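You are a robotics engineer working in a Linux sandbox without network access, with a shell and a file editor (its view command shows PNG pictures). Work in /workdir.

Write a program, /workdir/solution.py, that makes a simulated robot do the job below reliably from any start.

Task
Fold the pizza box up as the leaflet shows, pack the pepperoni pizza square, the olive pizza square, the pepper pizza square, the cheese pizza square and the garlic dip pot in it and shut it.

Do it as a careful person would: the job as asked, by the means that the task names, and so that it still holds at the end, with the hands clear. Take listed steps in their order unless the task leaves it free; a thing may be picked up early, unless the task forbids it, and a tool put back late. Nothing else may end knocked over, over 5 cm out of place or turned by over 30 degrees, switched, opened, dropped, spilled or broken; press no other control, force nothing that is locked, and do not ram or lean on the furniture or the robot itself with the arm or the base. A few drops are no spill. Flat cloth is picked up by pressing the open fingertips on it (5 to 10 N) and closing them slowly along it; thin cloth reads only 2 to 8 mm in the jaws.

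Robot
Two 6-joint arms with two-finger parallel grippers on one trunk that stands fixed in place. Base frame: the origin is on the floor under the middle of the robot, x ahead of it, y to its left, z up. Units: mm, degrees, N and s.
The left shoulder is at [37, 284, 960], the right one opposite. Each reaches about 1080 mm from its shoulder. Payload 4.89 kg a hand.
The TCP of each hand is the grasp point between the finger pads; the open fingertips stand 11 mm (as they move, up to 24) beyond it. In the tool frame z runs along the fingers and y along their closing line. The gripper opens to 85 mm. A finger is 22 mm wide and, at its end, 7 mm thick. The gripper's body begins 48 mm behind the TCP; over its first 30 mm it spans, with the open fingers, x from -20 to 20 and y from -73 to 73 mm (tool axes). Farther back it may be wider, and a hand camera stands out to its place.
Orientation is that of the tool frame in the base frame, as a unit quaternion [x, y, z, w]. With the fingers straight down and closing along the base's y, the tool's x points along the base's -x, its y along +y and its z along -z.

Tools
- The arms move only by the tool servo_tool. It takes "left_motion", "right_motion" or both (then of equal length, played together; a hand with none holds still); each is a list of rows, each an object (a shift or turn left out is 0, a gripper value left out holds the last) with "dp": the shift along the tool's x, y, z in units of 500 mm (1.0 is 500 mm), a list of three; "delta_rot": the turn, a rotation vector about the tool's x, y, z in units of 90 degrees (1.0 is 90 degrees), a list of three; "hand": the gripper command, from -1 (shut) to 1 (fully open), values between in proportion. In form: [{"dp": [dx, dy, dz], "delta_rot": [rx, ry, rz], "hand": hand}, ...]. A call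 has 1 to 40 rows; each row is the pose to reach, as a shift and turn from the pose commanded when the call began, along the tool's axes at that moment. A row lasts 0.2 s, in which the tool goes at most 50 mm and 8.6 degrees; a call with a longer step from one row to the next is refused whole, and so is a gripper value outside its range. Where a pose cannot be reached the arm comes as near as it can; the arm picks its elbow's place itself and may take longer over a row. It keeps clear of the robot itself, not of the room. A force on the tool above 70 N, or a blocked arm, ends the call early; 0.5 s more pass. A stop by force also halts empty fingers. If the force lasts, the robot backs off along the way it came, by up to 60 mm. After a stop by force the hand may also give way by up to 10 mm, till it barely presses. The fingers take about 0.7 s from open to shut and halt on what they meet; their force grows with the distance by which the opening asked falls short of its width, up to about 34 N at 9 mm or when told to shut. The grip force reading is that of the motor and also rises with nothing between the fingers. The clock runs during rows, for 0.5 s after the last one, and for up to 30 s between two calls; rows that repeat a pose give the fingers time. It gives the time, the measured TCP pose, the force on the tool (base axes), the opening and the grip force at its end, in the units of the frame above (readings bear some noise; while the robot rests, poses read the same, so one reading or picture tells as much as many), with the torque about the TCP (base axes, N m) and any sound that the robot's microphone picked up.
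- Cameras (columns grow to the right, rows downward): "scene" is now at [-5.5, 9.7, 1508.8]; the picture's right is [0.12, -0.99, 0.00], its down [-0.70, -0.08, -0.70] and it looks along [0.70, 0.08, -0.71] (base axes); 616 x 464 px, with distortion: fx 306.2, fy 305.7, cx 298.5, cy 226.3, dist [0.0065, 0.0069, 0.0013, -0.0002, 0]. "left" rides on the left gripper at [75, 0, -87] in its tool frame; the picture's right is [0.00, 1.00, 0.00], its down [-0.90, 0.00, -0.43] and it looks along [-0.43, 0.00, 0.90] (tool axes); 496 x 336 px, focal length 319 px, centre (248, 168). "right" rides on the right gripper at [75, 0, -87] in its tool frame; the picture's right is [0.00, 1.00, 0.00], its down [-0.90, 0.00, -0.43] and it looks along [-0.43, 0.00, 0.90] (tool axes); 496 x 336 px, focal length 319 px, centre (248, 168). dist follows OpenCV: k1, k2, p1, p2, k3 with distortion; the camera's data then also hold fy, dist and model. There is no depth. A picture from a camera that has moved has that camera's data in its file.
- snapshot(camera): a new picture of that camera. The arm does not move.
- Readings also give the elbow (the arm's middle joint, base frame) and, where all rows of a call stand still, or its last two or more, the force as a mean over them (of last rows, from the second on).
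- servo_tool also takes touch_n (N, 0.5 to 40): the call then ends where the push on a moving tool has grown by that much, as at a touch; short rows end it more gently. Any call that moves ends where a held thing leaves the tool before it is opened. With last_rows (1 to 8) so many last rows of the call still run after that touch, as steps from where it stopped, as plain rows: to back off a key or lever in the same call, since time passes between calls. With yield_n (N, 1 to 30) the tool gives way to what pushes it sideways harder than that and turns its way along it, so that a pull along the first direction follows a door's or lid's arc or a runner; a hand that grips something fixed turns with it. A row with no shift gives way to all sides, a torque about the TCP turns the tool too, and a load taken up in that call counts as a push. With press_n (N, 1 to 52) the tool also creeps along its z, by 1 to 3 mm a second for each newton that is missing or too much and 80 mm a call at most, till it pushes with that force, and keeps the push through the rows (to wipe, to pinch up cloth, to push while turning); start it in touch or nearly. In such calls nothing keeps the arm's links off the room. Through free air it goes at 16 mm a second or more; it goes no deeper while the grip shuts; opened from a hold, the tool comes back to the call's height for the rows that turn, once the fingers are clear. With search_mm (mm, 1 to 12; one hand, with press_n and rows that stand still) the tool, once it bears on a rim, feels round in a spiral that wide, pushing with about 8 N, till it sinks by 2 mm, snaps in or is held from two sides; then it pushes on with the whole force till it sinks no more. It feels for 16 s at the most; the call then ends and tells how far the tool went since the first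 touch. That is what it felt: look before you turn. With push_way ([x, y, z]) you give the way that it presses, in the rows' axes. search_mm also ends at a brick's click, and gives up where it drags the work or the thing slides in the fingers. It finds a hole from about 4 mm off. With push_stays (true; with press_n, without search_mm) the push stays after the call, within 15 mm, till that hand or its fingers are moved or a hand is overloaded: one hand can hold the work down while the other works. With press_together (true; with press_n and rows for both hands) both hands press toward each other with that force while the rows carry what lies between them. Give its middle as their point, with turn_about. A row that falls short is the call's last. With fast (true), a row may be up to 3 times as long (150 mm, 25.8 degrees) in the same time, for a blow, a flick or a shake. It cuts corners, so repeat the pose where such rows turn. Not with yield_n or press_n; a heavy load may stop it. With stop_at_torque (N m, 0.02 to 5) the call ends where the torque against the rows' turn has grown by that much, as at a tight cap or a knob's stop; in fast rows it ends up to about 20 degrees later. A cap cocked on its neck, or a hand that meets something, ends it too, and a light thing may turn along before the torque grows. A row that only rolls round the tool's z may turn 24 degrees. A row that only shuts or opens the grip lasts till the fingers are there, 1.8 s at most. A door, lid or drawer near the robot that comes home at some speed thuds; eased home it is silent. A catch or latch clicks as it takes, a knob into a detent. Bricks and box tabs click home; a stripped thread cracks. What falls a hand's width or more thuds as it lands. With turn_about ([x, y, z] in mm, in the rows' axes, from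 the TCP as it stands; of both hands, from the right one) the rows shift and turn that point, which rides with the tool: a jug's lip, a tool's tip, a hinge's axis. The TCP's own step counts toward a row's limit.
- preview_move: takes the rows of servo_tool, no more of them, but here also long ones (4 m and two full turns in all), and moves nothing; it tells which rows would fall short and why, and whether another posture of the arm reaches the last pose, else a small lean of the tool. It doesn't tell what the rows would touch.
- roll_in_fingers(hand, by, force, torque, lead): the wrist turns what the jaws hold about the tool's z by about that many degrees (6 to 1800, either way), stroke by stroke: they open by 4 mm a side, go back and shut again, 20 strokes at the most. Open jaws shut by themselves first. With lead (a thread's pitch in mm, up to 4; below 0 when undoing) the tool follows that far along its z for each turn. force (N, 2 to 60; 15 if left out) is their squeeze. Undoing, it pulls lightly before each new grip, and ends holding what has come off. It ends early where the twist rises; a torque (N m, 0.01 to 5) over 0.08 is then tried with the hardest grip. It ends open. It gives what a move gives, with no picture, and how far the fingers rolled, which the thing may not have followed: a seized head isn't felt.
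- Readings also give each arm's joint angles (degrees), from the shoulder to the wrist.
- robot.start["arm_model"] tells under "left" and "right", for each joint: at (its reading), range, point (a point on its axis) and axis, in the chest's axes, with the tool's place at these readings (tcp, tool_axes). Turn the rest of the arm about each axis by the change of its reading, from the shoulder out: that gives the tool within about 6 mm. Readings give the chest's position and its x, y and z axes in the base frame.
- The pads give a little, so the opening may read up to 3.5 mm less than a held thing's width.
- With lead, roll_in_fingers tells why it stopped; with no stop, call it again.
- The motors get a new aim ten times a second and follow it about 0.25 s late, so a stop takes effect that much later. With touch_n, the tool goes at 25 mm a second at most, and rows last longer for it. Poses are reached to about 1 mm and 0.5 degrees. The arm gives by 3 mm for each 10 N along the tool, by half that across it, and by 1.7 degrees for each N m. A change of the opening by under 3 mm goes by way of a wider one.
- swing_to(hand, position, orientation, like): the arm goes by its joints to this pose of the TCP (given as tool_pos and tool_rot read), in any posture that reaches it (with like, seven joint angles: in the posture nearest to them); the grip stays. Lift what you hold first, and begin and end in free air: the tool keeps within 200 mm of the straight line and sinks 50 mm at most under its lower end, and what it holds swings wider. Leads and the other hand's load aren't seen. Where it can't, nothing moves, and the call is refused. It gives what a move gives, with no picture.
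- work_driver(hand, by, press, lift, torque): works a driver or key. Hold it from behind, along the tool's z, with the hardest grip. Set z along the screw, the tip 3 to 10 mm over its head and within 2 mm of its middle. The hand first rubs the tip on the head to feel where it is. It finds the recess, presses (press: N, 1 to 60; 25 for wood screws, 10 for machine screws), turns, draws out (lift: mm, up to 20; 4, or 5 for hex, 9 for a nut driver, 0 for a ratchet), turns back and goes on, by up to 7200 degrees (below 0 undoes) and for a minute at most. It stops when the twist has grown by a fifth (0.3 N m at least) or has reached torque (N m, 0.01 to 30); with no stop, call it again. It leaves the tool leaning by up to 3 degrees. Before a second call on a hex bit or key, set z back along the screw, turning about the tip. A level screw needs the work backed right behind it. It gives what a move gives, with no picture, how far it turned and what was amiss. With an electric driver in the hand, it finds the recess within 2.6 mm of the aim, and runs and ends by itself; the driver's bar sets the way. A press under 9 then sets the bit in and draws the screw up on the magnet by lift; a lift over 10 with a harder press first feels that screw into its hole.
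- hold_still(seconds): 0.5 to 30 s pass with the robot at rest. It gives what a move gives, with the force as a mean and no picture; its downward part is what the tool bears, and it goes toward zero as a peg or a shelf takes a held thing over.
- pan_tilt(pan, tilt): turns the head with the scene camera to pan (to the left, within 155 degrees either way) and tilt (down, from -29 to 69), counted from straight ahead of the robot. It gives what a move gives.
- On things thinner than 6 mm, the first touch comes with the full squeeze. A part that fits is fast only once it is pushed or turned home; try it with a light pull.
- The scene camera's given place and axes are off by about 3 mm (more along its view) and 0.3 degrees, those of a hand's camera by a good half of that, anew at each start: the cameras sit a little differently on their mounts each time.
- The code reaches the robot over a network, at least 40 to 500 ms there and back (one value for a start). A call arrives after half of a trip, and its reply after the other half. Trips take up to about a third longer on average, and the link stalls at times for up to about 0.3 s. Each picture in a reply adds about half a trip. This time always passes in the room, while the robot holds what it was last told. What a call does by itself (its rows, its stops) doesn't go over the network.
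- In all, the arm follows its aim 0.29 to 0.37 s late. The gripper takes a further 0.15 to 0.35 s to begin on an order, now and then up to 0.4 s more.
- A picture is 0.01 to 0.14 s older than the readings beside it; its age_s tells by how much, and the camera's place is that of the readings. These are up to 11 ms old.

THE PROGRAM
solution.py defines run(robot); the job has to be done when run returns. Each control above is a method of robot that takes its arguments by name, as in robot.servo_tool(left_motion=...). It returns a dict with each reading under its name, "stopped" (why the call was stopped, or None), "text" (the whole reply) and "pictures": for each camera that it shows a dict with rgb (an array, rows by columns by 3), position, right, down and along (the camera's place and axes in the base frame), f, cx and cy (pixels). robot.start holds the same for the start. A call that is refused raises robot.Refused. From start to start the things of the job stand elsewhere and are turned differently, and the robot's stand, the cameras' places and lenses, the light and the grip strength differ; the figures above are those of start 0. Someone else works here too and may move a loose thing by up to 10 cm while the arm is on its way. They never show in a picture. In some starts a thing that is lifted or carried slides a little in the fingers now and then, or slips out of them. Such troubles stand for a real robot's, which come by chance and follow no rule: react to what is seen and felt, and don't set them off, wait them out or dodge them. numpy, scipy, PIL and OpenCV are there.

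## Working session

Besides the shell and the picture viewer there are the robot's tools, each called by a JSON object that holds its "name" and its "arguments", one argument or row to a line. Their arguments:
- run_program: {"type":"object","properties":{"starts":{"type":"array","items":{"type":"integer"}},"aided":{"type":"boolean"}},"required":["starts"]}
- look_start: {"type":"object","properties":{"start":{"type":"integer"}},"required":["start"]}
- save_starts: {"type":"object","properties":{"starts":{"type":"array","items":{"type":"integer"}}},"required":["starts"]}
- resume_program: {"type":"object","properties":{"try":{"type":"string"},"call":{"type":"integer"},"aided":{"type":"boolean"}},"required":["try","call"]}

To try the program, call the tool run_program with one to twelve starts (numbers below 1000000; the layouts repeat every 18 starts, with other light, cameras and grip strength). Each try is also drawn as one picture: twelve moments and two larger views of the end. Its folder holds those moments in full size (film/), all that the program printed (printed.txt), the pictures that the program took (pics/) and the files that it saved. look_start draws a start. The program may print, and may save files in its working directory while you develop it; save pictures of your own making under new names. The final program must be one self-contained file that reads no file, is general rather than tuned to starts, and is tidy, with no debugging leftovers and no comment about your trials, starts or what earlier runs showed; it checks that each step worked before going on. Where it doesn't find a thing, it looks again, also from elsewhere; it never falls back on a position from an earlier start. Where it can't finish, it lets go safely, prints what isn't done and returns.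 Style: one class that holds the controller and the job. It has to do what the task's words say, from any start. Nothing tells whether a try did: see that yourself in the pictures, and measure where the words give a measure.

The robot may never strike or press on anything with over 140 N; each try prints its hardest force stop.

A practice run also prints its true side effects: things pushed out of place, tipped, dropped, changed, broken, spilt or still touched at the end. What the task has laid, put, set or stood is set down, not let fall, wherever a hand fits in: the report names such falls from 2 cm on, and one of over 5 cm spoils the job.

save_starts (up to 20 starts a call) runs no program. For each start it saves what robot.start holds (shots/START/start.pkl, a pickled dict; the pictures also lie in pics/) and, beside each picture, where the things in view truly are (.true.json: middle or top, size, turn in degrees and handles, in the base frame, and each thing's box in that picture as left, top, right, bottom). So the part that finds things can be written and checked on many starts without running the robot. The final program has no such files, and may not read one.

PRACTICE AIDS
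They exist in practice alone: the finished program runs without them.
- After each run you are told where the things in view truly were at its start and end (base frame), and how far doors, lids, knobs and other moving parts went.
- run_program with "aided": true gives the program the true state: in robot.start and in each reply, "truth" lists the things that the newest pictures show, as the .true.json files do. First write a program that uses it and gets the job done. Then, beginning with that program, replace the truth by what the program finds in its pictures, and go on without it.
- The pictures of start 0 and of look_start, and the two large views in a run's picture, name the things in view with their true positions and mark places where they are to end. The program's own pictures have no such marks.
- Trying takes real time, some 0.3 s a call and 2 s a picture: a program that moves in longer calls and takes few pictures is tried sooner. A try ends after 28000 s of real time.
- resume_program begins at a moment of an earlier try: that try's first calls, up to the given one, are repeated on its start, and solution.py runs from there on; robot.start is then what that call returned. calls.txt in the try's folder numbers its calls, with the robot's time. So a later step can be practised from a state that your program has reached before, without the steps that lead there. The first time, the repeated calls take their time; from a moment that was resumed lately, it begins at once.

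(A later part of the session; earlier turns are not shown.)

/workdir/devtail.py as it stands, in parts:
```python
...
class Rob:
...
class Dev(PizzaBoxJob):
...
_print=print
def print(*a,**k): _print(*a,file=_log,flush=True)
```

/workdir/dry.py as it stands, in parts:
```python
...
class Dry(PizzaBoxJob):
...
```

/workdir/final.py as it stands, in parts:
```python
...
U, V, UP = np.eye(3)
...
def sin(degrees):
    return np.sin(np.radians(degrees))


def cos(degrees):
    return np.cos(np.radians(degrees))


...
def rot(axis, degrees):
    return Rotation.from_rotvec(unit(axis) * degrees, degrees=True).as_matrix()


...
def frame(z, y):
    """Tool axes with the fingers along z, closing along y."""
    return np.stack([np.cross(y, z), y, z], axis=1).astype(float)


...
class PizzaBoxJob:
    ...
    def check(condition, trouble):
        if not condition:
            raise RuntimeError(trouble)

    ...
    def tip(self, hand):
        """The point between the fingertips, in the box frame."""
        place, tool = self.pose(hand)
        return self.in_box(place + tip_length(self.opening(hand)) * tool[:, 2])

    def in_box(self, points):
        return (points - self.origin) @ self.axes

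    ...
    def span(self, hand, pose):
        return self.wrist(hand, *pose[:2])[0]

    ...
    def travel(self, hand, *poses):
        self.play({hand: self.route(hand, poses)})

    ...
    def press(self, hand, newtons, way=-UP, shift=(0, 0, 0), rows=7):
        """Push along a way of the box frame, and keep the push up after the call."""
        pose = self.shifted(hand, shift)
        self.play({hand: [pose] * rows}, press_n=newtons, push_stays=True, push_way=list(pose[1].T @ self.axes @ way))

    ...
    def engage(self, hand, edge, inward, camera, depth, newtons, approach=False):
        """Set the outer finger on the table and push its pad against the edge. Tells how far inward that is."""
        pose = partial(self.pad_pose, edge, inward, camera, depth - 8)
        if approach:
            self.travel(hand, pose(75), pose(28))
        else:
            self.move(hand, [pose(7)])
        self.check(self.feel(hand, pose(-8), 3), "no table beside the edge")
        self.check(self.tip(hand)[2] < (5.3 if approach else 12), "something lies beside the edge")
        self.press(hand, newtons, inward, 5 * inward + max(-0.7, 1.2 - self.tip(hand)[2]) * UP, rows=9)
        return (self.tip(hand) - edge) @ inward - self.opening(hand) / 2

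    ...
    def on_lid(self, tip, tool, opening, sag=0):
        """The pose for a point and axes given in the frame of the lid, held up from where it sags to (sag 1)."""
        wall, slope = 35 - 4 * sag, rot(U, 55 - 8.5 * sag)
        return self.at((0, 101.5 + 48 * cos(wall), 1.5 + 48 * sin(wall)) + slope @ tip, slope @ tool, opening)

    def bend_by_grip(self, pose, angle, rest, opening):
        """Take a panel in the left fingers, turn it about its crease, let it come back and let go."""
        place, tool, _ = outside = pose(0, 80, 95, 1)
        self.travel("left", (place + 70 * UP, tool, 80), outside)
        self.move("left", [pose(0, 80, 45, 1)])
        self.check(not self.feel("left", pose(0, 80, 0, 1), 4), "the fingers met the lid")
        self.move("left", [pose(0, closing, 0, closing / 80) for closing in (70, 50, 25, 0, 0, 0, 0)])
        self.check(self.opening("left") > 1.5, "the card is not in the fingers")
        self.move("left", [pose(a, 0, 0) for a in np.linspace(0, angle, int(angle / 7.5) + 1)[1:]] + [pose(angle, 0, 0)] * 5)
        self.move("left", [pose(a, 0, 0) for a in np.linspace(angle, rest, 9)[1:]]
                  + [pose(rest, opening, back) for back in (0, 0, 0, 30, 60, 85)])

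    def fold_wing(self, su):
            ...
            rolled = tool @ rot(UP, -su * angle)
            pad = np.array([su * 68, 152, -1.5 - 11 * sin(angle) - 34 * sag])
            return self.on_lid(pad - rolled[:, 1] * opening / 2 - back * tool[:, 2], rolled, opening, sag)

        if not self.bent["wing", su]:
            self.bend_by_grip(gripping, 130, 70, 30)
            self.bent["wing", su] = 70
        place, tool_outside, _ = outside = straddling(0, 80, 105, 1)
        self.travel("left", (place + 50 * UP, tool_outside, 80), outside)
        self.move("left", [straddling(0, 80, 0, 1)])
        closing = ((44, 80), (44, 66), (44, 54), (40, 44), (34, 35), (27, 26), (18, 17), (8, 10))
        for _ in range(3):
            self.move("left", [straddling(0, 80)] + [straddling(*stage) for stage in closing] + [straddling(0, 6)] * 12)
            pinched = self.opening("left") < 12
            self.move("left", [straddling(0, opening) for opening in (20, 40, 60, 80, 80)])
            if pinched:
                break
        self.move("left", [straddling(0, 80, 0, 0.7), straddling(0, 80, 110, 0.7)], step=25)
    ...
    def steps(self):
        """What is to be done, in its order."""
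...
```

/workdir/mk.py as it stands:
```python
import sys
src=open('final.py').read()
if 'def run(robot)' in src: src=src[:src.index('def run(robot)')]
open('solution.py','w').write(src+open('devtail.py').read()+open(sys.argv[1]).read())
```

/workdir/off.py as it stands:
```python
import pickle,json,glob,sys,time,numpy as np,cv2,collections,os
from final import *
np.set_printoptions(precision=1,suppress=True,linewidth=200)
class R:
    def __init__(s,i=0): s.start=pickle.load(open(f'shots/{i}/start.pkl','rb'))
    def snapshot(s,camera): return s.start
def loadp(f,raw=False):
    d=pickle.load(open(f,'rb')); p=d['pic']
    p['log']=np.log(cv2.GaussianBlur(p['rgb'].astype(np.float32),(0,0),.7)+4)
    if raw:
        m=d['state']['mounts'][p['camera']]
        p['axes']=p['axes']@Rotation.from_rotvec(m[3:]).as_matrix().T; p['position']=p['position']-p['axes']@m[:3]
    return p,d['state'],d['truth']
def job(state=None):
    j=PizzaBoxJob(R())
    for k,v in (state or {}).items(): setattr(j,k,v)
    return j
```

```bash
cd /workdir; for d in runs/039_*; do echo -n "$d: "; grep "engage:739" $d/log.txt | sed -E 's/.*tip\[ *([-0-9.]+) +([-0-9.]+) +([-0-9.]+) *\].*/\1,\3/' | tr '\n' ' '; grep -m1 "AFTER 1" $d/log.txt | cut -c1-50; done; for d in runs/039_start{18,22}; do grep -A1 "engage:739" $d/log.txt | cut -c1-120 | head -8; done
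```

```text
runs/039_start18: -128.3,2.3 -126.7,2.2 128.5,2.2 127.,2.6 -1.6,2.3 0.3,2.2    AFTER 1 err[-3.1  0.6  0.4  0.5] LBE=-9 LFE=-9 
runs/039_start22: -127.3,2.6 -126.7,2.3 127.5,2.7 126.5,2.2 -1.4,2.3 0.1,2.4    AFTER 1 err[-4.4  1.6  0.4  0.9] LBE=-7 LFE=-7 
runs/039_start23: -127.4,2.1 -124.,2.5 127.6,2.4 127.2,2.1 -1.7,2.4 -0.6,2.6    AFTER 1 err[-3.5 -1.2  0.3  0.4] LBE=-8 LFE=-9 
runs/039_start27: 127.2,2.4 126.2,2.2 -127.9,0.3 -124.,1.2 0.2,2.3 0.6,2.    AFTER 1 err[ 1.  -1.1  0.4 -0.1] RBE=-9 RFE=-9 
runs/039_start32: 127.1,2.5 125.6,2.7 -127.5,0.8 -124.5,1.6 -0.,2.5 0.3,2.7    AFTER 1 err[ 2.  -0.3  0.1 -0.1] RBE=-9 RFE=-9 
runs/039_start33: 127.5,2.4 126.2,2.2 -127.6,0.7 -123.7,1.2 1.3,2.5 1.7,2.6    AFTER 1 err[ 1.1 -0.8  0.3 -0. ] RBE=-8 RFE=-8 
runs/039_start34: 128.7,2.2 126.3,2.2 -127.8,0.4 -123.,0.3 -121.6,1. -128.9,0.9 -123.2,1.5 0.7,2.4 -0.1,2.3    AFTER 1 err[ 0.6 -0.7  0.4 -0.8] RBE=-8 RFE=-8 
runs/039_start35: -128.3,0.5 -126.,2.1 127.1,2.4 126.8,2.2 -0.1,2.4 -0.5,2.1    AFTER 1 err[-4.2 -0.   0.4  0.4] LBE=-10 LFE=-1
#22 33s engage:739 l tip[-128.3  -12.2    2.3] e[-0.6 -0.1  8.1] F[ 1.3 -0.5  1.6] w50 g0 j-66 oF[-4.4 -0.5 30.7] TOUCH
#23 35s press:281 l tip[-116.5  -11.8    1.7] e[7.3 0.3 0.3] F[-15.9   3.8   4.7] w52 g9 j-66 oF[ 2.  -0.6 29. ] 
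--
#27 42s engage:739 l tip[-126.7  -11.2    2.2] e[-0.8  0.9  8. ] F[-0.3 -0.1  1.9] w50 g0 j-66 oF[ 1.8 -0.1 31.9] TOUCH
#28 44s press:281 l tip[-113.7  -10.7    2.1] e[8.1 0.5 1. ] F[-10.8   1.6   4.6] w51 g6 j-66 oF[ 3.1 -0.4 32.3] 
--
#55 100s engage:739 l tip[128.5  28.9   2.2] e[0.9 0.9 8.1] F[0.3 0.9 1.4] w50 g0 j-86 oF[-4.1 -0.2 31. ] TOUCH
#56 103s press:281 l tip[116.8  28.7   3.6] e[-6.9 -0.   2.2] F[16.1  0.2  0.2] w52 g8 j-86 oF[-5.9 -0.2 31.5] 
#22 34s engage:739 l tip[-127.3  -11.6    2.6] e[0.2 0.6 8.3] F[-0.7  0.   3.5] w51 g1 j-88 oF[-2.3 -2.7 30. ] TOUCH
#23 36s press:281 l tip[-116.   -11.9    2.5] e[ 6.4 -0.4  1.2] F[-14.1   3.    2.7] w54 g8 j-88 oF[ 0.6 -1.6 29.5] 
--
#27 44s engage:739 l tip[-126.7  -11.5    2.3] e[-0.6  0.5  8.1] F[-0.5 -0.5  0.2] w51 g0 j-88 oF[ 3.4 -2.7 28.8] TOUCH
#28 47s press:281 l tip[-112.9  -11.6    1.9] e[ 9.  -0.1 -0.1] F[-10.3   0.9   3.2] w53 g6 j-88 oF[ 5.1 -1.5 29.6] 
--
#55 103s engage:739 l tip[127.5  29.4   2.7] e[-0.1  1.5  8.5] F[ 0.   0.  -0.4] w50 g0 j-126 oF[ 1.2 -3.3 31. ] TOUCH
#56 106s press:281 l tip[116.5  29.9   4.1] e[-6.3  0.4  1.4] F[15.2  2.2  0.6] w54 g8 j-127 oF[-2.6 -2.  32. ] 
```

```bash
cd /workdir; python3 - <<'E'
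s=open('final.py').read()
old='''        self.check(self.tip(hand)[2] < (5.3 if approach else 12), "something lies beside the edge")
        self.press(hand, newtons, inward, 5 * inward + max(-0.7, 1.2 - self.tip(hand)[2]) * UP, rows=9)
'''
new='''        height = self.tip(hand)[2]
        self.check(height < (5.3 if approach else 12), "something lies beside the edge")
        past_table = height < 1.8             # then it is the inner finger that has met the card
        self.press(hand, newtons, inward, 5 * inward + (2.8 - height if past_table else -0.7) * UP, rows=9)
'''
assert old in s; s=s.replace(old,new)
old='''        self.travel("left", (place + 70 * UP, tool, 80), outside)
'''
new='''        self.travel("left", (place + self.axes @ (-45, 0, 65), tool, 80), outside)
'''
assert old in s; s=s.replace(old,new)
old='''        self.travel("left", (place + 50 * UP, tool_outside, 80), outside)
'''
new='''        self.travel("left", (place + self.axes @ (-30, 0, 50), tool_outside, 80), outside)
'''
assert old in s; s=s.replace(old,new)
open('final.py','w').write(s)
E
python3 dry.py 2>&1 | cut -c1-150
```

```text
0 [691.3 197.5] -1 [698.4 123.4] 8 t=652
1 [697. 205.] -0 [704.  130.3] 8 t=650
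2 [700.1 213.2] 0 [707. 138.] 8 t=650
3 [695.3 209.6] -0 [702.3 136.7] 8 t=649
4 [674.3 263.8] -44 [665.2 205.8] 8 t=641
5 [668.9 257. ] -46 [659.5 200.5] 8 t=656
6 [699.9 253.9] -1 [707.  180.3] 8 t=653
7 [692.3 183.4] 0 [699.2 108. ] 8 t=651
8 [697.8 193.5] 0 [704.8 118.4] 8 t=652
9 [697.5 234.9] -1 [704.6 161.3] 8 t=663
10 [699.3 250.5] -0 [706.3 175.6] 8 t=654
11 [695.3 106.1] -0 [702.3  32.1] 8 t=652
12 [683.8 269.4] -45 [678.1 216. ] 8 t=661 
    8: span 808 l:scoop:26 j7 144 gap 85 cam 85
13 [693.9  85.2] 0 [700.8  10.7] 8 t=651
14 [744.3 113.6] 0 [751.2  38.4] 8 t=664
15 [694.2 283.3] -1 [701.2 209.2] 8 t=663 
    1: span 799 r:hold:722 j7 98 gap 53 cam 30
16 [739.  219.9] 1 [745.8 144.4] 8 t=661 
    2: span 811 l:carry:689 j7 110 gap 31 cam 34 
    9: span 805 l:bend_by_grip:936 j7 150 gap 13 cam 117
17 [739.2 235.6] -0 [746.2 161.1] 8 t=650 
    9: span 811 l:bend_by_grip:936 j7 149 gap 13 cam 117
```

```bash
cd /workdir; sed -n 933,938p final.py; cat > d2.py <<'E'
from dry import *
for i in (14,16,17):
    j=Dry(i)
    for k,(name,f) in enumerate(j.steps()[:9]): j.step=k; f()
    su=1; tool = frame(np.array([-su * sin(18), -cos(18), 0]), -UP)
    def gripping(angle, opening, back, sag=0):
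        turn = rot(V, -su * angle)
        return j.on_lid(su * 92 * U + turn @ ((su * 21, 153, 0) - back * tool[:, 2]), turn @ tool, opening, sag)
    def straddling(angle, opening, back=0, sag=0):
        rolled = tool @ rot(UP, -su * angle)
        pad = np.array([su * 68, 152, -1.5 - 11 * sin(angle) - 34 * sag])
        return j.on_lid(pad - rolled[:, 1] * opening / 2 - back * tool[:, 2], rolled, opening, sag)
    p=gripping(0,80,95,1)
    print(i,[round(j.span('left',gripping(0,80,b,1))) for b in (95,80,70,45,0)], round(j.span('left',(p[0]+j.axes@(-45,0,65),p[1]))), [round(j.span('left',straddling(0,80,b,1))) for b in (105,50,0)], j.in_box(p[0]), j.axes.T@p[1][:,2])
E
python3 d2.py
```

```text
    def bend_by_grip(self, pose, angle, rest, opening):
        """Take a panel in the left fingers, turn it about its crease, let it come back and let go."""
        place, tool, _ = outside = pose(0, 80, 95, 1)
        self.travel("left", (place + self.axes @ (-45, 0, 65), tool, 80), outside)
        self.move("left", [pose(0, 80, 45, 1)])
        self.check(not self.feel("left", pose(0, 80, 0, 1), 4), "the fingers met the lid")
14 [784, 777, 772, 760, 739] 762 [747, 719, 696] [146.3 318.4 211.5] [-0.3 -0.7 -0.7]
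16 [805, 797, 791, 777, 753] 784 [769, 736, 709] [146.3 318.4 211.5] [-0.3 -0.7 -0.7]
17 [811, 802, 796, 782, 758] 789 [774, 741, 714] [146.3 318.4 211.5] [-0.3 -0.7 -0.7]
```

```bash
cd /workdir; sed -i 's/outside = pose(0, 80, 95, 1)/outside = pose(0, 80, 65, 1)/' final.py; cat > e5.py <<'E'

def run(robot):
    j=Dev(Rob(robot)); j.TRIES=2; j.WATCH=('shut','swing_lid','tuck_flap'); j.WATCHCAM=('scene',)
    try: j.run()
    except Exception: print(traceback.format_exc()); _print(traceback.format_exc()[-300:])
E
python3 dry.py 14 16 17 | cut -c1-150; python3 mk.py e5.py; python3 -c "import solution"; rm -f log.txt
```

```text
14 [744.3 113.6] 0 [751.2  38.4] 8 t=663
16 [739.  219.9] 1 [745.8 144.4] 8 t=660 
    2: span 811 l:carry:689 j7 110 gap 31 cam 34
17 [739.2 235.6] -0 [746.2 161.1] 8 t=650
```

{"name": "run_program", "arguments": {
  "starts": [36,40,41,48,50,52,53,49],
  "aided": true
}}

```text
start 36: the program ran to its end; ended at 339 s after 178 calls; force stops 0; side effects: none; picture: runs/040_start36/film.png
truly, at the start (base frame, mm): pizza box middle [799.0, 186.0, 741.0], turned 12.0 degrees; pepperoni pizza square middle [854.0, -198.0, 754.0], turned 90.0 degrees; pizza box inside top [798.0, 187.0, 743.0], turned 12.0 degrees; olive pizza square middle [859.0, -110.0, 754.0], turned 85.0 degrees; pepper pizza square middle [754.0, -193.0, 754.0], turned 83.0 degrees; cheese pizza square middle [759.0, -105.0, 754.0], turned 89.0 degrees; garlic dip pot middle [660.0, -144.0, 754.0], turned 87.0 degrees; baking tray middle [760.0, -149.0, 744.0], turned 87.0 degrees; pizza box left back ear middle [656.0, 284.0, 741.0], turned to 0.0 degrees (shut 90.0, open 0.0); pizza box back wall middle [774.0, 309.0, 741.0], turned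 to -0.0 degrees (shut 90.0, open 0.0); pizza box left side middle [680.0, 161.0, 741.0], turned to 0.0 degrees (shut 90.0, open 0.0); pizza box left lid wing middle [640.0, 408.0, 741.0], turned to 0.0 degrees (shut 90.0, open 0.0); pizza box lid middle [749.0, 427.0, 741.0], turned to 0.0 degrees (shut 90.0, open 0.0); pizza box right back ear middle [892.0, 332.0, 741.0], turned to 0.0 degrees (shut 90.0, open 0.0); pizza box right lid wing middle [857.0, 452.0, 741.0], turned to 0.0 degrees (shut 90.0, open 0.0); pizza box left front ear middle [706.0, 37.0, 741.0], turned to -0.0 degrees (shut 90.0, open 0.0)
truly, at the end (base frame, mm): pizza box middle [693.0, 205.0, 741.0], turned 0.0 degrees; pepperoni pizza square middle [854.0, -198.0, 754.0], turned 90.0 degrees; pizza box inside top [693.0, 206.0, 743.0], turned 0.0 degrees; olive pizza square middle [859.0, -110.0, 754.0], turned 85.0 degrees; pepper pizza square middle [754.0, -193.0, 754.0], turned 83.0 degrees; cheese pizza square middle [759.0, -105.0, 754.0], turned 89.0 degrees; garlic dip pot middle [660.0, -144.0, 754.0], turned 87.0 degrees; pizza box left lid wing middle [580.0, 453.0, 742.0], turned to 0.0 degrees (shut 90.0, open 0.0); pizza box left back ear middle [619.0, 303.0, 769.0], turned to 87.9 degrees (shut 90.0, open 0.0); pizza box left side middle [593.0, 204.0, 765.0], turned to 82.3 degrees (shut 90.0, open 0.0); pizza box lid middle [691.0, 451.0, 742.0], turned to -0.0 degrees (shut 90.0, open 0.0); pizza box back wall middle [692.0, 330.0, 742.0], turned to 0.0 degrees (shut 90.0, open 0.0); pizza box lid flap middle [690.0, 567.0, 742.0], turned to 0.0 degrees (shut 90.0, open 0.0); pizza box right back ear middle [765.0, 304.0, 769.0], turned to 88.6 degrees (shut 90.0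, open 0.0)
truly, parts that move: pizza box left back ear turns from 90 (shut) to 0 (open) degrees: 0 at the start, -23.5 to 162.8 on the way, 87.9 at the end; pizza box back wall turns from 90 (shut) to 0 (open) degrees: -0 at the start, -0 to 0.3 on the way, 0 at the end; pizza box left side turns from 90 (shut) to 0 (open) degrees: 0 at the start, 0 to 144.8 on the way, 82.3 at the end; pizza box left lid wing turns from 90 (shut) to 0 (open) degrees: 0 at the start, 0 to 0 on the way, 0 at the end; pizza box lid turns from 90 (shut) to 0 (open) degrees: 0 at the start, -0.2 to 0 on the way, -0 at the end; pizza box right back ear turns from 90 (shut) to 0 (open) degrees: 0 at the start, -21.1 to 164.3 on the way, 88.6 at the end; pizza box right lid wing turns from 90 (shut) to 0 (open) degrees: 0 at the start, 0 to 0.1 on the way, 0.1 at the end; pizza box left front ear turns from 90 (shut) to 0 (open) degrees: -0 at the start, -23.5 to 163.9 on the way, 87.2 at the end
252s #125 the tabs did not click into their slots
293s #150 the box is not seen well enough
327s #173 the box is not seen well enough

start 40: the program ran to its end; ended at 778 s after 377 calls; force stops 0; side effects: none; picture: runs/040_start40/film.png
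truly, at the start (base frame, mm): pizza box middle [732.0, 189.0, 741.0], turned -7.0 degrees; pepperoni pizza square middle [505.0, -167.0, 754.0], turned 40.0 degrees; pizza box inside top [733.0, 190.0, 743.0], turned -7.0 degrees; olive pizza square middle [576.0, -115.0, 754.0], turned 35.0 degrees; pepper pizza square middle [446.0, -87.0, 754.0], turned 33.0 degrees; cheese pizza square middle [517.0, -34.0, 754.0], turned 39.0 degrees; garlic dip pot middle [423.0, 18.0, 754.0], turned 37.0 degrees; pizza box left back ear middle [629.0, 328.0, 741.0], turned to 0.0 degrees (shut 90.0, open 0.0); pizza box left side middle [613.0, 204.0, 741.0], turned to 0.0 degrees (shut 90.0, open 0.0); pizza box left lid wing middle [654.0, 450.0, 741.0], turned to 0.0 degrees (shut 90.0, open 0.0); pizza box left front ear middle [597.0, 77.0, 741.0], turned to 0.0 degrees (shut 90.0, open 0.0); pizza box back wall middle [748.0, 313.0, 741.0], turned to -0.0 degrees (shut 90.0, open 0.0); pizza box inner wall middle [710.0, 10.0, 741.0], turned to 0.0 degrees (shut 90.0, open 0.0); baking tray middle [483.0, -63.0, 744.0], turned 37.0 degrees; pizza box wall top middle [713.0, 37.0, 741.0], turned to -0.0 degrees (shut 90.0, open 0.0); pizza box lid middle [763.0, 433.0, 741.0], turned to -0.0 degrees (shut 90.0, open 0.0)
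truly, at the end (base frame, mm): pizza box back wall middle [647.0, 306.0, 766.0], turned to 87.1 degrees (shut 90.0, open 0.0); pizza box left lid wing middle [571.0, 195.0, 777.0], turned to 94.5 degrees (shut 90.0, open 0.0); pizza box lid middle [660.0, 212.0, 796.0], turned to 89.1 degrees (shut 90.0, open 0.0); pizza box left side middle [565.0, 191.0, 766.0], turned to 88.9 degrees (shut 90.0, open 0.0)
truly, parts that move: pizza box left back ear turns from 90 (shut) to 0 (open) degrees: 0 at the start, -22.7 to 165.7 on the way, 89.3 at the end; pizza box left side turns from 90 (shut) to 0 (open) degrees: 0 at the start, 0 to 144.4 on the way, 88.9 at the end; pizza box left lid wing turns from 90 (shut) to 0 (open) degrees: 0 at the start, 0 to 168.9 on the way, 94.5 at the end; pizza box left front ear turns from 90 (shut) to 0 (open) degrees: 0 at the start, -22.7 to 162.4 on the way, 89.6 at the end; pizza box back wall turns from 90 (shut) to 0 (open) degrees: -0 at the start, -0 to 90.5 on the way, 87.1 at the end; pizza box inner wall turns from 90 (shut) to 0 (open) degrees: 0 at the start, 0 to 121.1 on the way, 94.7 at the end; pizza box wall top turns from 90 (shut) to 0 (open) degrees: -0 at the start, -0 to 85 on the way, 84.4 at the end; pizza box lid turns from 90 (shut) to 0 (open) degrees: -0 at the start, -0.2 to 89.1 on the way, 89.1 at the end
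720s #343 the lid does not go down
746s #361 the box is not seen well enough
769s #372 the fingers met the box

start 41: the program ran to its end; ended at 542 s after 252 calls; force stops 0; side effects: none; picture: runs/040_start41/film.png
truly, at the start (base frame, mm): pizza box middle [746.0, 267.0, 741.0], turned -51.0 degrees; pepperoni pizza square middle [476.0, 10.0, 754.0], turned -129.0 degrees; pizza box inside top [747.0, 268.0, 743.0], turned -51.0 degrees; olive pizza square middle [417.0, -55.0, 754.0], turned -134.0 degrees; pepper pizza square middle [550.0, -56.0, 754.0], turned -136.0 degrees; cheese pizza square middle [491.0, -122.0, 754.0], turned -130.0 degrees; garlic dip pot middle [593.0, -154.0, 754.0], turned -132.0 degrees; pizza box left front ear middle [571.0, 280.0, 741.0], turned to -0.0 degrees (shut 90.0, open 0.0); pizza box left side middle [669.0, 361.0, 741.0], turned to 0.0 degrees (shut 90.0, open 0.0); pizza box front wall middle [648.0, 188.0, 741.0], turned to -0.0 degrees (shut 90.0, open 0.0); baking tray middle [519.0, -87.0, 744.0], turned -132.0 degrees; pizza box wall top middle [627.0, 170.0, 741.0], turned to 0.0 degrees (shut 90.0, open 0.0); pizza box inner wall middle [606.0, 153.0, 741.0], turned to 0.0 degrees (shut 90.0, open 0.0); pizza box left back ear middle [767.0, 440.0, 741.0], turned to 0.0 degrees (shut 90.0, open 0.0); pizza box right front ear middle [723.0, 93.0, 741.0], turned to -0.0 degrees (shut 90.0, open 0.0); pizza box back wall middle [843.0, 347.0, 741.0], turned to -0.0 degrees (shut 90.0, open 0.0)
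truly, at the end (base frame, mm): pizza box middle [639.0, 178.0, 741.0], turned 8.0 degrees; pepperoni pizza square middle [476.0, 10.0, 754.0], turned -129.0 degrees; pizza box inside top [638.0, 179.0, 743.0], turned 8.0 degrees; olive pizza square middle [417.0, -55.0, 754.0], turned -134.0 degrees; pepper pizza square middle [550.0, -56.0, 754.0], turned -136.0 degrees; cheese pizza square middle [491.0, -122.0, 754.0], turned -130.0 degrees; garlic dip pot middle [593.0, -154.0, 754.0], turned -132.0 degrees; pizza box lid flap middle [592.0, 510.0, 852.0], turned to 5.2 degrees (shut 90.0, open 0.0); pizza box left lid wing middle [518.0, 391.0, 815.0], turned to 96.3 degrees (shut 90.0, open 0.0); pizza box lid middle [606.0, 410.0, 796.0], turned to 15.8 degrees (shut 90.0, open 0.0); pizza box right lid wing middle [696.0, 416.0, 815.0], turned to 97.9 degrees (shut 90.0, open 0.0); pizza box left back ear middle [556.0, 265.0, 766.0], turned to 90.9 degrees (shut 90.0, open 0.0); pizza box back wall middle [621.0, 302.0, 747.0], turned to 12.0 degrees (shut 90.0, open 0.0); pizza box right back ear middle [694.0, 285.0, 766.0], turned to 89.3 degrees (shut 90.0, open 0.0); pizza box left side middle [543.0, 164.0, 766.0], turned to 88.9 degrees (shut 90.0, open 0.0)
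truly, parts that move: pizza box left front ear turns from 90 (shut) to 0 (open) degrees: -0 at the start, -25 to 163.9 on the way, 89.6 at the end; pizza box left side turns from 90 (shut) to 0 (open) degrees: 0 at the start, 0 to 145.3 on the way, 88.9 at the end; pizza box front wall turns from 90 (shut) to 0 (open) degrees: -0 at the start, -0.2 to 90.6 on the way, 89.4 at the end; pizza box wall top turns from 90 (shut) to 0 (open) degrees: 0 at the start, 0 to 84.7 on the way, 84.2 at the end; pizza box inner wall turns from 90 (shut) to 0 (open) degrees: 0 at the start, 0 to 121.2 on the way, 94.9 at the end; pizza box left back ear turns from 90 (shut) to 0 (open) degrees: 0 at the start, -25 to 166.7 on the way, 90.9 at the end; pizza box right front ear turns from 90 (shut) to 0 (open) degrees: -0 at the start, -27.9 to 162.7 on the way, 89.6 at the end; pizza box back wall turns from 90 (shut) to 0 (open) degrees: -0 at the start, -0.2 to 88.4 on the way, 12 at the end
437s #205 the card is not in the fingers
481s #225 the card is not in the fingers
526s #245 the card is not in the fingers

start 48: the program ran to its end; ended at 708 s after 373 calls; force stops 0; side effects: none; picture: runs/040_start48/film.png
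truly, at the start (base frame, mm): pizza box middle [702.0, 178.0, 741.0], turned -35.0 degrees; pepperoni pizza square middle [636.0, -210.0, 754.0], turned 56.0 degrees; pizza box inside top [703.0, 179.0, 743.0], turned -35.0 degrees; olive pizza square middle [688.0, -140.0, 754.0], turned 51.0 degrees; pepper pizza square middle [556.0, -150.0, 754.0], turned 49.0 degrees; cheese pizza square middle [609.0, -80.0, 754.0], turned 55.0 degrees; garlic dip pot middle [505.0, -56.0, 754.0], turned 53.0 degrees; pizza box left front ear middle [530.0, 143.0, 741.0], turned to -0.0 degrees (shut 90.0, open 0.0); baking tray middle [584.0, -117.0, 744.0], turned 53.0 degrees; pizza box left side middle [604.0, 247.0, 741.0], turned to 0.0 degrees (shut 90.0, open 0.0); pizza box front wall middle [630.0, 75.0, 741.0], turned to -0.0 degrees (shut 90.0, open 0.0); pizza box wall top middle [614.0, 52.0, 741.0], turned to 0.0 degrees (shut 90.0, open 0.0); pizza box inner wall middle [599.0, 31.0, 741.0], turned to 0.0 degrees (shut 90.0, open 0.0); pizza box left back ear middle [676.0, 349.0, 741.0], turned to 0.0 degrees (shut 90.0, open 0.0); pizza box back wall middle [775.0, 280.0, 741.0], turned to -0.0 degrees (shut 90.0, open 0.0); pizza box right front ear middle [727.0, 4.0, 741.0], turned to -0.0 degrees (shut 90.0, open 0.0)
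truly, at the end (base frame, mm): pizza box middle [669.0, 213.0, 741.0], turned 8.0 degrees; pepperoni pizza square middle [713.0, 265.0, 753.0], turned -173.0 degrees; pizza box inside top [669.0, 215.0, 743.0], turned 8.0 degrees; olive pizza square middle [612.0, 251.0, 753.0], turned -172.0 degrees; pepper pizza square middle [727.0, 167.0, 753.0], turned -172.0 degrees; cheese pizza square middle [627.0, 152.0, 753.0], turned -171.0 degrees; garlic dip pot middle [668.0, 207.0, 753.0], turned 31.0 degrees; pizza box left back ear middle [586.0, 301.0, 766.0], turned to 89.6 degrees (shut 90.0, open 0.0); pizza box back wall middle [654.0, 315.0, 766.0], turned to 87.5 degrees (shut 90.0, open 0.0); pizza box left lid wing middle [579.0, 205.0, 767.0], turned to 96.1 degrees (shut 90.0, open 0.0); pizza box left side middle [573.0, 200.0, 766.0], turned to 89.6 degrees (shut 90.0, open 0.0); pizza box lid middle [668.0, 220.0, 786.0], turned to 94.4 degrees (shut 90.0, open 0.0); pizza box right back ear middle [724.0, 321.0, 766.0], turned to 89.6 degrees (shut 90.0, open 0.0)
truly, parts that move: pizza box left front ear turns from 90 (shut) to 0 (open) degrees: -0 at the start, -25.7 to 162 on the way, 89.6 at the end; pizza box left side turns from 90 (shut) to 0 (open) degrees: 0 at the start, 0 to 145.5 on the way, 89.6 at the end; pizza box front wall turns from 90 (shut) to 0 (open) degrees: -0 at the start, -0.2 to 90.6 on the way, 89.5 at the end; pizza box wall top turns from 90 (shut) to 0 (open) degrees: 0 at the start, 0 to 85.6 on the way, 85.5 at the end; pizza box inner wall turns from 90 (shut) to 0 (open) degrees: 0 at the start, 0 to 121 on the way, 94.4 at the end; pizza box left back ear turns from 90 (shut) to 0 (open) degrees: 0 at the start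, -25.6 to 165.4 on the way, 89.6 at the end; pizza box back wall turns from 90 (shut) to 0 (open) degrees: -0 at the start, -0.1 to 90.5 on the way, 87.5 at the end; pizza box right front ear turns from 90 (shut) to 0 (open) degrees: -0 at the start, -24.6 to 163.1 on the way, 89.6 at the end
596s #307 the garlic dip pot is not in the fingers

start 50: the program ran to its end; ended at 650 s after 308 calls; force stops 0; side effects: none; picture: runs/040_start50/film.png
truly, at the start (base frame, mm): pizza box middle [816.0, 113.0, 741.0], turned 37.0 degrees; pepperoni pizza square middle [722.0, -186.0, 754.0], turned -91.0 degrees; pizza box inside top [815.0, 114.0, 743.0], turned 37.0 degrees; olive pizza square middle [716.0, -273.0, 754.0], turned -96.0 degrees; pepper pizza square middle [822.0, -192.0, 754.0], turned -98.0 degrees; cheese pizza square middle [816.0, -280.0, 754.0], turned -92.0 degrees; garlic dip pot middle [916.0, -243.0, 754.0], turned -94.0 degrees; pizza box left back ear middle [645.0, 141.0, 741.0], turned to 0.0 degrees (shut 90.0, open 0.0); pizza box left lid wing middle [578.0, 246.0, 741.0], turned to 0.0 degrees (shut 90.0, open 0.0); pizza box left side middle [720.0, 40.0, 741.0], turned to 0.0 degrees (shut 90.0, open 0.0); pizza box back wall middle [741.0, 213.0, 741.0], turned to -0.0 degrees (shut 90.0, open 0.0); pizza box lid middle [669.0, 310.0, 741.0], turned to -0.0 degrees (shut 90.0, open 0.0); baking tray middle [816.0, -236.0, 744.0], turned -94.0 degrees; pizza box left front ear middle [796.0, -62.0, 741.0], turned to -0.0 degrees (shut 90.0, open 0.0); pizza box lid flap middle [599.0, 403.0, 741.0], turned to 0.0 degrees (shut 90.0, open 0.0)
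truly, at the end (base frame, mm): pizza box middle [751.0, 32.0, 741.0], turned 8.0 degrees; pepperoni pizza square middle [722.0, -186.0, 754.0], turned -91.0 degrees; pizza box inside top [751.0, 34.0, 743.0], turned 8.0 degrees; olive pizza square middle [716.0, -273.0, 754.0], turned -96.0 degrees; pepper pizza square middle [822.0, -192.0, 754.0], turned -98.0 degrees; cheese pizza square middle [816.0, -280.0, 754.0], turned -92.0 degrees; garlic dip pot middle [916.0, -243.0, 754.0], turned -94.0 degrees; pizza box lid flap middle [703.0, 372.0, 836.0], turned to 3.0 degrees (shut 90.0, open 0.0); pizza box left lid wing middle [629.0, 250.0, 806.0], turned to 95.2 degrees (shut 90.0, open 0.0); pizza box lid middle [718.0, 267.0, 787.0], turned to 16.9 degrees (shut 90.0, open 0.0); pizza box right lid wing middle [808.0, 275.0, 806.0], turned to 96.2 degrees (shut 90.0, open 0.0)
truly, parts that move: pizza box left back ear turns from 90 (shut) to 0 (open) degrees: 0 at the start, -26 to 161.1 on the way, 87.8 at the end; pizza box left lid wing turns from 90 (shut) to 0 (open) degrees: 0 at the start, 0 to 170.3 on the way, 95.2 at the end; pizza box left side turns from 90 (shut) to 0 (open) degrees: 0 at the start, 0 to 145.6 on the way, 88.9 at the end; pizza box back wall turns from 90 (shut) to 0 (open) degrees: -0 at the start, -0.1 to 90.5 on the way, 7.3 at the end; pizza box lid turns from 90 (shut) to 0 (open) degrees: -0 at the start, -0.3 to 50.4 on the way, 16.9 at the end; pizza box left front ear turns from 90 (shut) to 0 (open) degrees: -0 at the start, -26 to 162.3 on the way, 89.6 at the end; pizza box lid flap turns from 90 (shut) to 0 (open) degrees: 0 at the start, -22.9 to 72.6 on the way, 3 at the end; pizza box right side turns from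 90 (shut) to 0 (open) degrees: 0 at the start, 0 to 144.3 on the way, 88.9 at the end
294s #143 the flap is not in the fingers
506s #228 the card is not in the fingers
630s #291 the box is not seen well enough
645s #305 the box is not seen well enough

start 52: the program ran to its end; ended at 411 s after 185 calls; force stops 0; side effects: none; picture: runs/040_start52/film.png
truly, at the start (base frame, mm): pizza box middle [824.0, 221.0, 741.0], turned 23.0 degrees; pepperoni pizza square middle [748.0, -84.0, 754.0], turned -80.0 degrees; pizza box inside top [823.0, 223.0, 743.0], turned 23.0 degrees; olive pizza square middle [758.0, -171.0, 754.0], turned -85.0 degrees; pepper pizza square middle [847.0, -72.0, 754.0], turned -87.0 degrees; cheese pizza square middle [857.0, -159.0, 754.0], turned -81.0 degrees; garlic dip pot middle [949.0, -104.0, 754.0], turned -83.0 degrees; pizza box left back ear middle [664.0, 289.0, 741.0], turned to 0.0 degrees (shut 90.0, open 0.0); pizza box left side middle [713.0, 174.0, 741.0], turned to 0.0 degrees (shut 90.0, open 0.0); pizza box left lid wing middle [623.0, 407.0, 741.0], turned to 0.0 degrees (shut 90.0, open 0.0); pizza box back wall middle [774.0, 337.0, 741.0], turned to -0.0 degrees (shut 90.0, open 0.0); pizza box left front ear middle [763.0, 56.0, 741.0], turned to -0.0 degrees (shut 90.0, open 0.0); pizza box lid middle [727.0, 447.0, 741.0], turned to -0.0 degrees (shut 90.0, open 0.0); pizza box front wall middle [873.0, 105.0, 741.0], turned to -0.0 degrees (shut 90.0, open 0.0); pizza box right back ear middle [885.0, 384.0, 741.0], turned to 0.0 degrees (shut 90.0, open 0.0); pizza box wall top middle [884.0, 80.0, 741.0], turned to -0.0 degrees (shut 90.0, open 0.0)
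truly, at the end (base frame, mm): pizza box middle [745.0, 235.0, 741.0], turned -1.0 degrees; pepperoni pizza square middle [748.0, -84.0, 754.0], turned -80.0 degrees; pizza box inside top [745.0, 237.0, 743.0], turned -1.0 degrees; olive pizza square middle [758.0, -171.0, 754.0], turned -85.0 degrees; pepper pizza square middle [847.0, -72.0, 754.0], turned -87.0 degrees; cheese pizza square middle [857.0, -159.0, 754.0], turned -81.0 degrees; garlic dip pot middle [949.0, -104.0, 754.0], turned -83.0 degrees; pizza box left back ear middle [674.0, 334.0, 768.0], turned to 89.5 degrees (shut 90.0, open 0.0); pizza box left lid wing middle [637.0, 486.0, 741.0], turned to 0.0 degrees (shut 90.0, open 0.0); pizza box left side middle [646.0, 236.0, 766.0], turned to 83.8 degrees (shut 90.0, open 0.0); pizza box back wall middle [746.0, 361.0, 741.0], turned to 0.0 degrees (shut 90.0, open 0.0); pizza box lid middle [748.0, 481.0, 741.0], turned to -0.0 degrees (shut 90.0, open 0.0)
truly, parts that move: pizza box left back ear turns from 90 (shut) to 0 (open) degrees: 0 at the start, -22.7 to 165 on the way, 89.5 at the end; pizza box left side turns from 90 (shut) to 0 (open) degrees: 0 at the start, 0 to 144.4 on the way, 83.8 at the end; pizza box left lid wing turns from 90 (shut) to 0 (open) degrees: 0 at the start, 0 to 0 on the way, 0 at the end; pizza box back wall turns from 90 (shut) to 0 (open) degrees: -0 at the start, -0 to 0.3 on the way, 0 at the end; pizza box left front ear turns from 90 (shut) to 0 (open) degrees: -0 at the start, -22.7 to 165.2 on the way, 86.6 at the end; pizza box lid turns from 90 (shut) to 0 (open) degrees: -0 at the start, -0.1 to -0 on the way, -0 at the end; pizza box front wall turns from 90 (shut) to 0 (open) degrees: -0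 at the start, -0.1 to 92.1 on the way, 52.1 at the end; pizza box right back ear turns from 90 (shut) to 0 (open) degrees: 0 at the start, -23.3 to 162 on the way, 88.2 at the end
276s #129 the tabs did not click into their slots
346s #159 the tabs did not click into their slots
393s #178 the front wall slipped off the finger

start 53: the program ran to its end; ended at 684 s after 353 calls; force stops 0; side effects: none; picture: runs/040_start53/film.png
truly, at the start (base frame, mm): pizza box middle [779.0, 205.0, 741.0], turned -13.0 degrees; pepperoni pizza square middle [741.0, -66.0, 754.0], turned -85.0 degrees; pizza box inside top [779.0, 207.0, 743.0], turned -13.0 degrees; olive pizza square middle [745.0, -154.0, 754.0], turned -90.0 degrees; pepper pizza square middle [841.0, -62.0, 754.0], turned -92.0 degrees; cheese pizza square middle [845.0, -150.0, 754.0], turned -86.0 degrees; garlic dip pot middle [940.0, -103.0, 754.0], turned -88.0 degrees; pizza box left front ear middle [634.0, 107.0, 741.0], turned to -0.0 degrees (shut 90.0, open 0.0); pizza box left side middle [661.0, 232.0, 741.0], turned to -0.0 degrees (shut 90.0, open 0.0); pizza box left back ear middle [689.0, 354.0, 742.0], turned to 0.0 degrees (shut 90.0, open 0.0); pizza box front wall middle [752.0, 82.0, 741.0], turned to -0.0 degrees (shut 90.0, open 0.0); pizza box wall top middle [746.0, 56.0, 741.0], turned to -0.0 degrees (shut 90.0, open 0.0); pizza box inner wall middle [740.0, 29.0, 741.0], turned to 0.0 degrees (shut 90.0, open 0.0); baking tray middle [840.0, -107.0, 744.0], turned -88.0 degrees; pizza box back wall middle [806.0, 328.0, 741.0], turned to -0.0 degrees (shut 90.0, open 0.0); pizza box left lid wing middle [725.0, 473.0, 741.0], turned to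 0.0 degrees (shut 90.0, open 0.0)
truly, at the end (base frame, mm): pizza box middle [746.0, 163.0, 741.0], turned 10.0 degrees; pepperoni pizza square middle [788.0, 221.0, 753.0], turned 7.0 degrees; pizza box inside top [746.0, 165.0, 743.0], turned 10.0 degrees; olive pizza square middle [688.0, 204.0, 753.0], turned 9.0 degrees; pepper pizza square middle [804.0, 123.0, 753.0], turned 8.0 degrees; cheese pizza square middle [704.0, 108.0, 753.0], turned 10.0 degrees; garlic dip pot middle [747.0, 162.0, 753.0], turned -98.0 degrees; pizza box left back ear middle [661.0, 249.0, 766.0], turned to 89.6 degrees (shut 90.0, open 0.0); pizza box back wall middle [729.0, 264.0, 766.0], turned to 87.5 degrees (shut 90.0, open 0.0)
truly, parts that move: pizza box left front ear turns from 90 (shut) to 0 (open) degrees: -0 at the start, -24.8 to 162 on the way, 89.6 at the end; pizza box left side turns from 90 (shut) to 0 (open) degrees: -0 at the start, -0 to 145.2 on the way, 89.6 at the end; pizza box left back ear turns from 90 (shut) to 0 (open) degrees: 0 at the start, -24.7 to 165.4 on the way, 89.6 at the end; pizza box front wall turns from 90 (shut) to 0 (open) degrees: -0 at the start, -0.1 to 90.5 on the way, 89.4 at the end; pizza box wall top turns from 90 (shut) to 0 (open) degrees: -0 at the start, -0 to 86.1 on the way, 85.5 at the end; pizza box inner wall turns from 90 (shut) to 0 (open) degrees: 0 at the start, 0 to 122.4 on the way, 93.7 at the end; pizza box back wall turns from 90 (shut) to 0 (open) degrees: -0 at the start, -0 to 90.5 on the way, 87.5 at the end; pizza box left lid wing turns from 90 (shut) to 0 (open) degrees: 0 at the start, -0.2 to 172 on the way, 95.7 at the end

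start 49: the program ran to its end; ended at 690 s after 354 calls; force stops 0; side effects: none; picture: runs/040_start49/film.png
truly, at the start (base frame, mm): pizza box middle [794.0, 83.0, 741.0], turned 18.0 degrees; pepperoni pizza square middle [949.0, -285.0, 754.0], turned 96.0 degrees; pizza box inside top [794.0, 84.0, 743.0], turned 18.0 degrees; olive pizza square middle [945.0, -197.0, 754.0], turned 91.0 degrees; pepper pizza square middle [849.0, -290.0, 754.0], turned 89.0 degrees; cheese pizza square middle [845.0, -202.0, 754.0], turned 95.0 degrees; garlic dip pot middle [750.0, -251.0, 754.0], turned 93.0 degrees; pizza box left back ear middle [641.0, 165.0, 741.0], turned to 0.0 degrees (shut 90.0, open 0.0); pizza box back wall middle [756.0, 202.0, 741.0], turned to -0.0 degrees (shut 90.0, open 0.0); pizza box left side middle [680.0, 46.0, 741.0], turned to 0.0 degrees (shut 90.0, open 0.0); pizza box left lid wing middle [612.0, 286.0, 741.0], turned to 0.0 degrees (shut 90.0, open 0.0); pizza box lid middle [719.0, 317.0, 741.0], turned to 0.0 degrees (shut 90.0, open 0.0); pizza box right back ear middle [871.0, 239.0, 741.0], turned to 0.0 degrees (shut 90.0, open 0.0); pizza box left front ear middle [719.0, -76.0, 741.0], turned to -0.0 degrees (shut 90.0, open 0.0); pizza box right side middle [909.0, 120.0, 741.0], turned to 0.0 degrees (shut 90.0, open 0.0); pizza box right lid wing middle [823.0, 354.0, 741.0], turned to 0.0 degrees (shut 90.0, open 0.0)
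truly, at the end (base frame, mm): pizza box middle [697.0, 20.0, 741.0], turned 11.0 degrees; pepperoni pizza square middle [737.0, 78.0, 753.0], turned -170.0 degrees; pizza box inside top [696.0, 22.0, 743.0], turned 11.0 degrees; olive pizza square middle [638.0, 58.0, 753.0], turned -170.0 degrees; pepper pizza square middle [756.0, -20.0, 753.0], turned -170.0 degrees; cheese pizza square middle [654.0, -37.0, 753.0], turned -169.0 degrees; garlic dip pot middle [696.0, 19.0, 753.0], turned 90.0 degrees
truly, parts that move: pizza box left back ear turns from 90 (shut) to 0 (open) degrees: 0 at the start, -23.1 to 166.6 on the way, 89.5 at the end; pizza box back wall turns from 90 (shut) to 0 (open) degrees: -0 at the start, -0 to 90.5 on the way, 88.8 at the end; pizza box left side turns from 90 (shut) to 0 (open) degrees: 0 at the start, 0 to 144.6 on the way, 89.4 at the end; pizza box left lid wing turns from 90 (shut) to 0 (open) degrees: 0 at the start, 0 to 172 on the way, 96.4 at the end; pizza box lid turns from 90 (shut) to 0 (open) degrees: 0 at the start, -0.3 to 93.2 on the way, 93.2 at the end; pizza box right back ear turns from 90 (shut) to 0 (open) degrees: 0 at the start, -24 to 163.5 on the way, 89.5 at the end; pizza box left front ear turns from 90 (shut) to 0 (open) degrees: -0 at the start, -23.1 to 163.6 on the way, 89.6 at the end; pizza box right side turns from 90 (shut) to 0 (open) degrees: 0 at the start, 0 to 144.9 on the way, 89.4 at the end
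```

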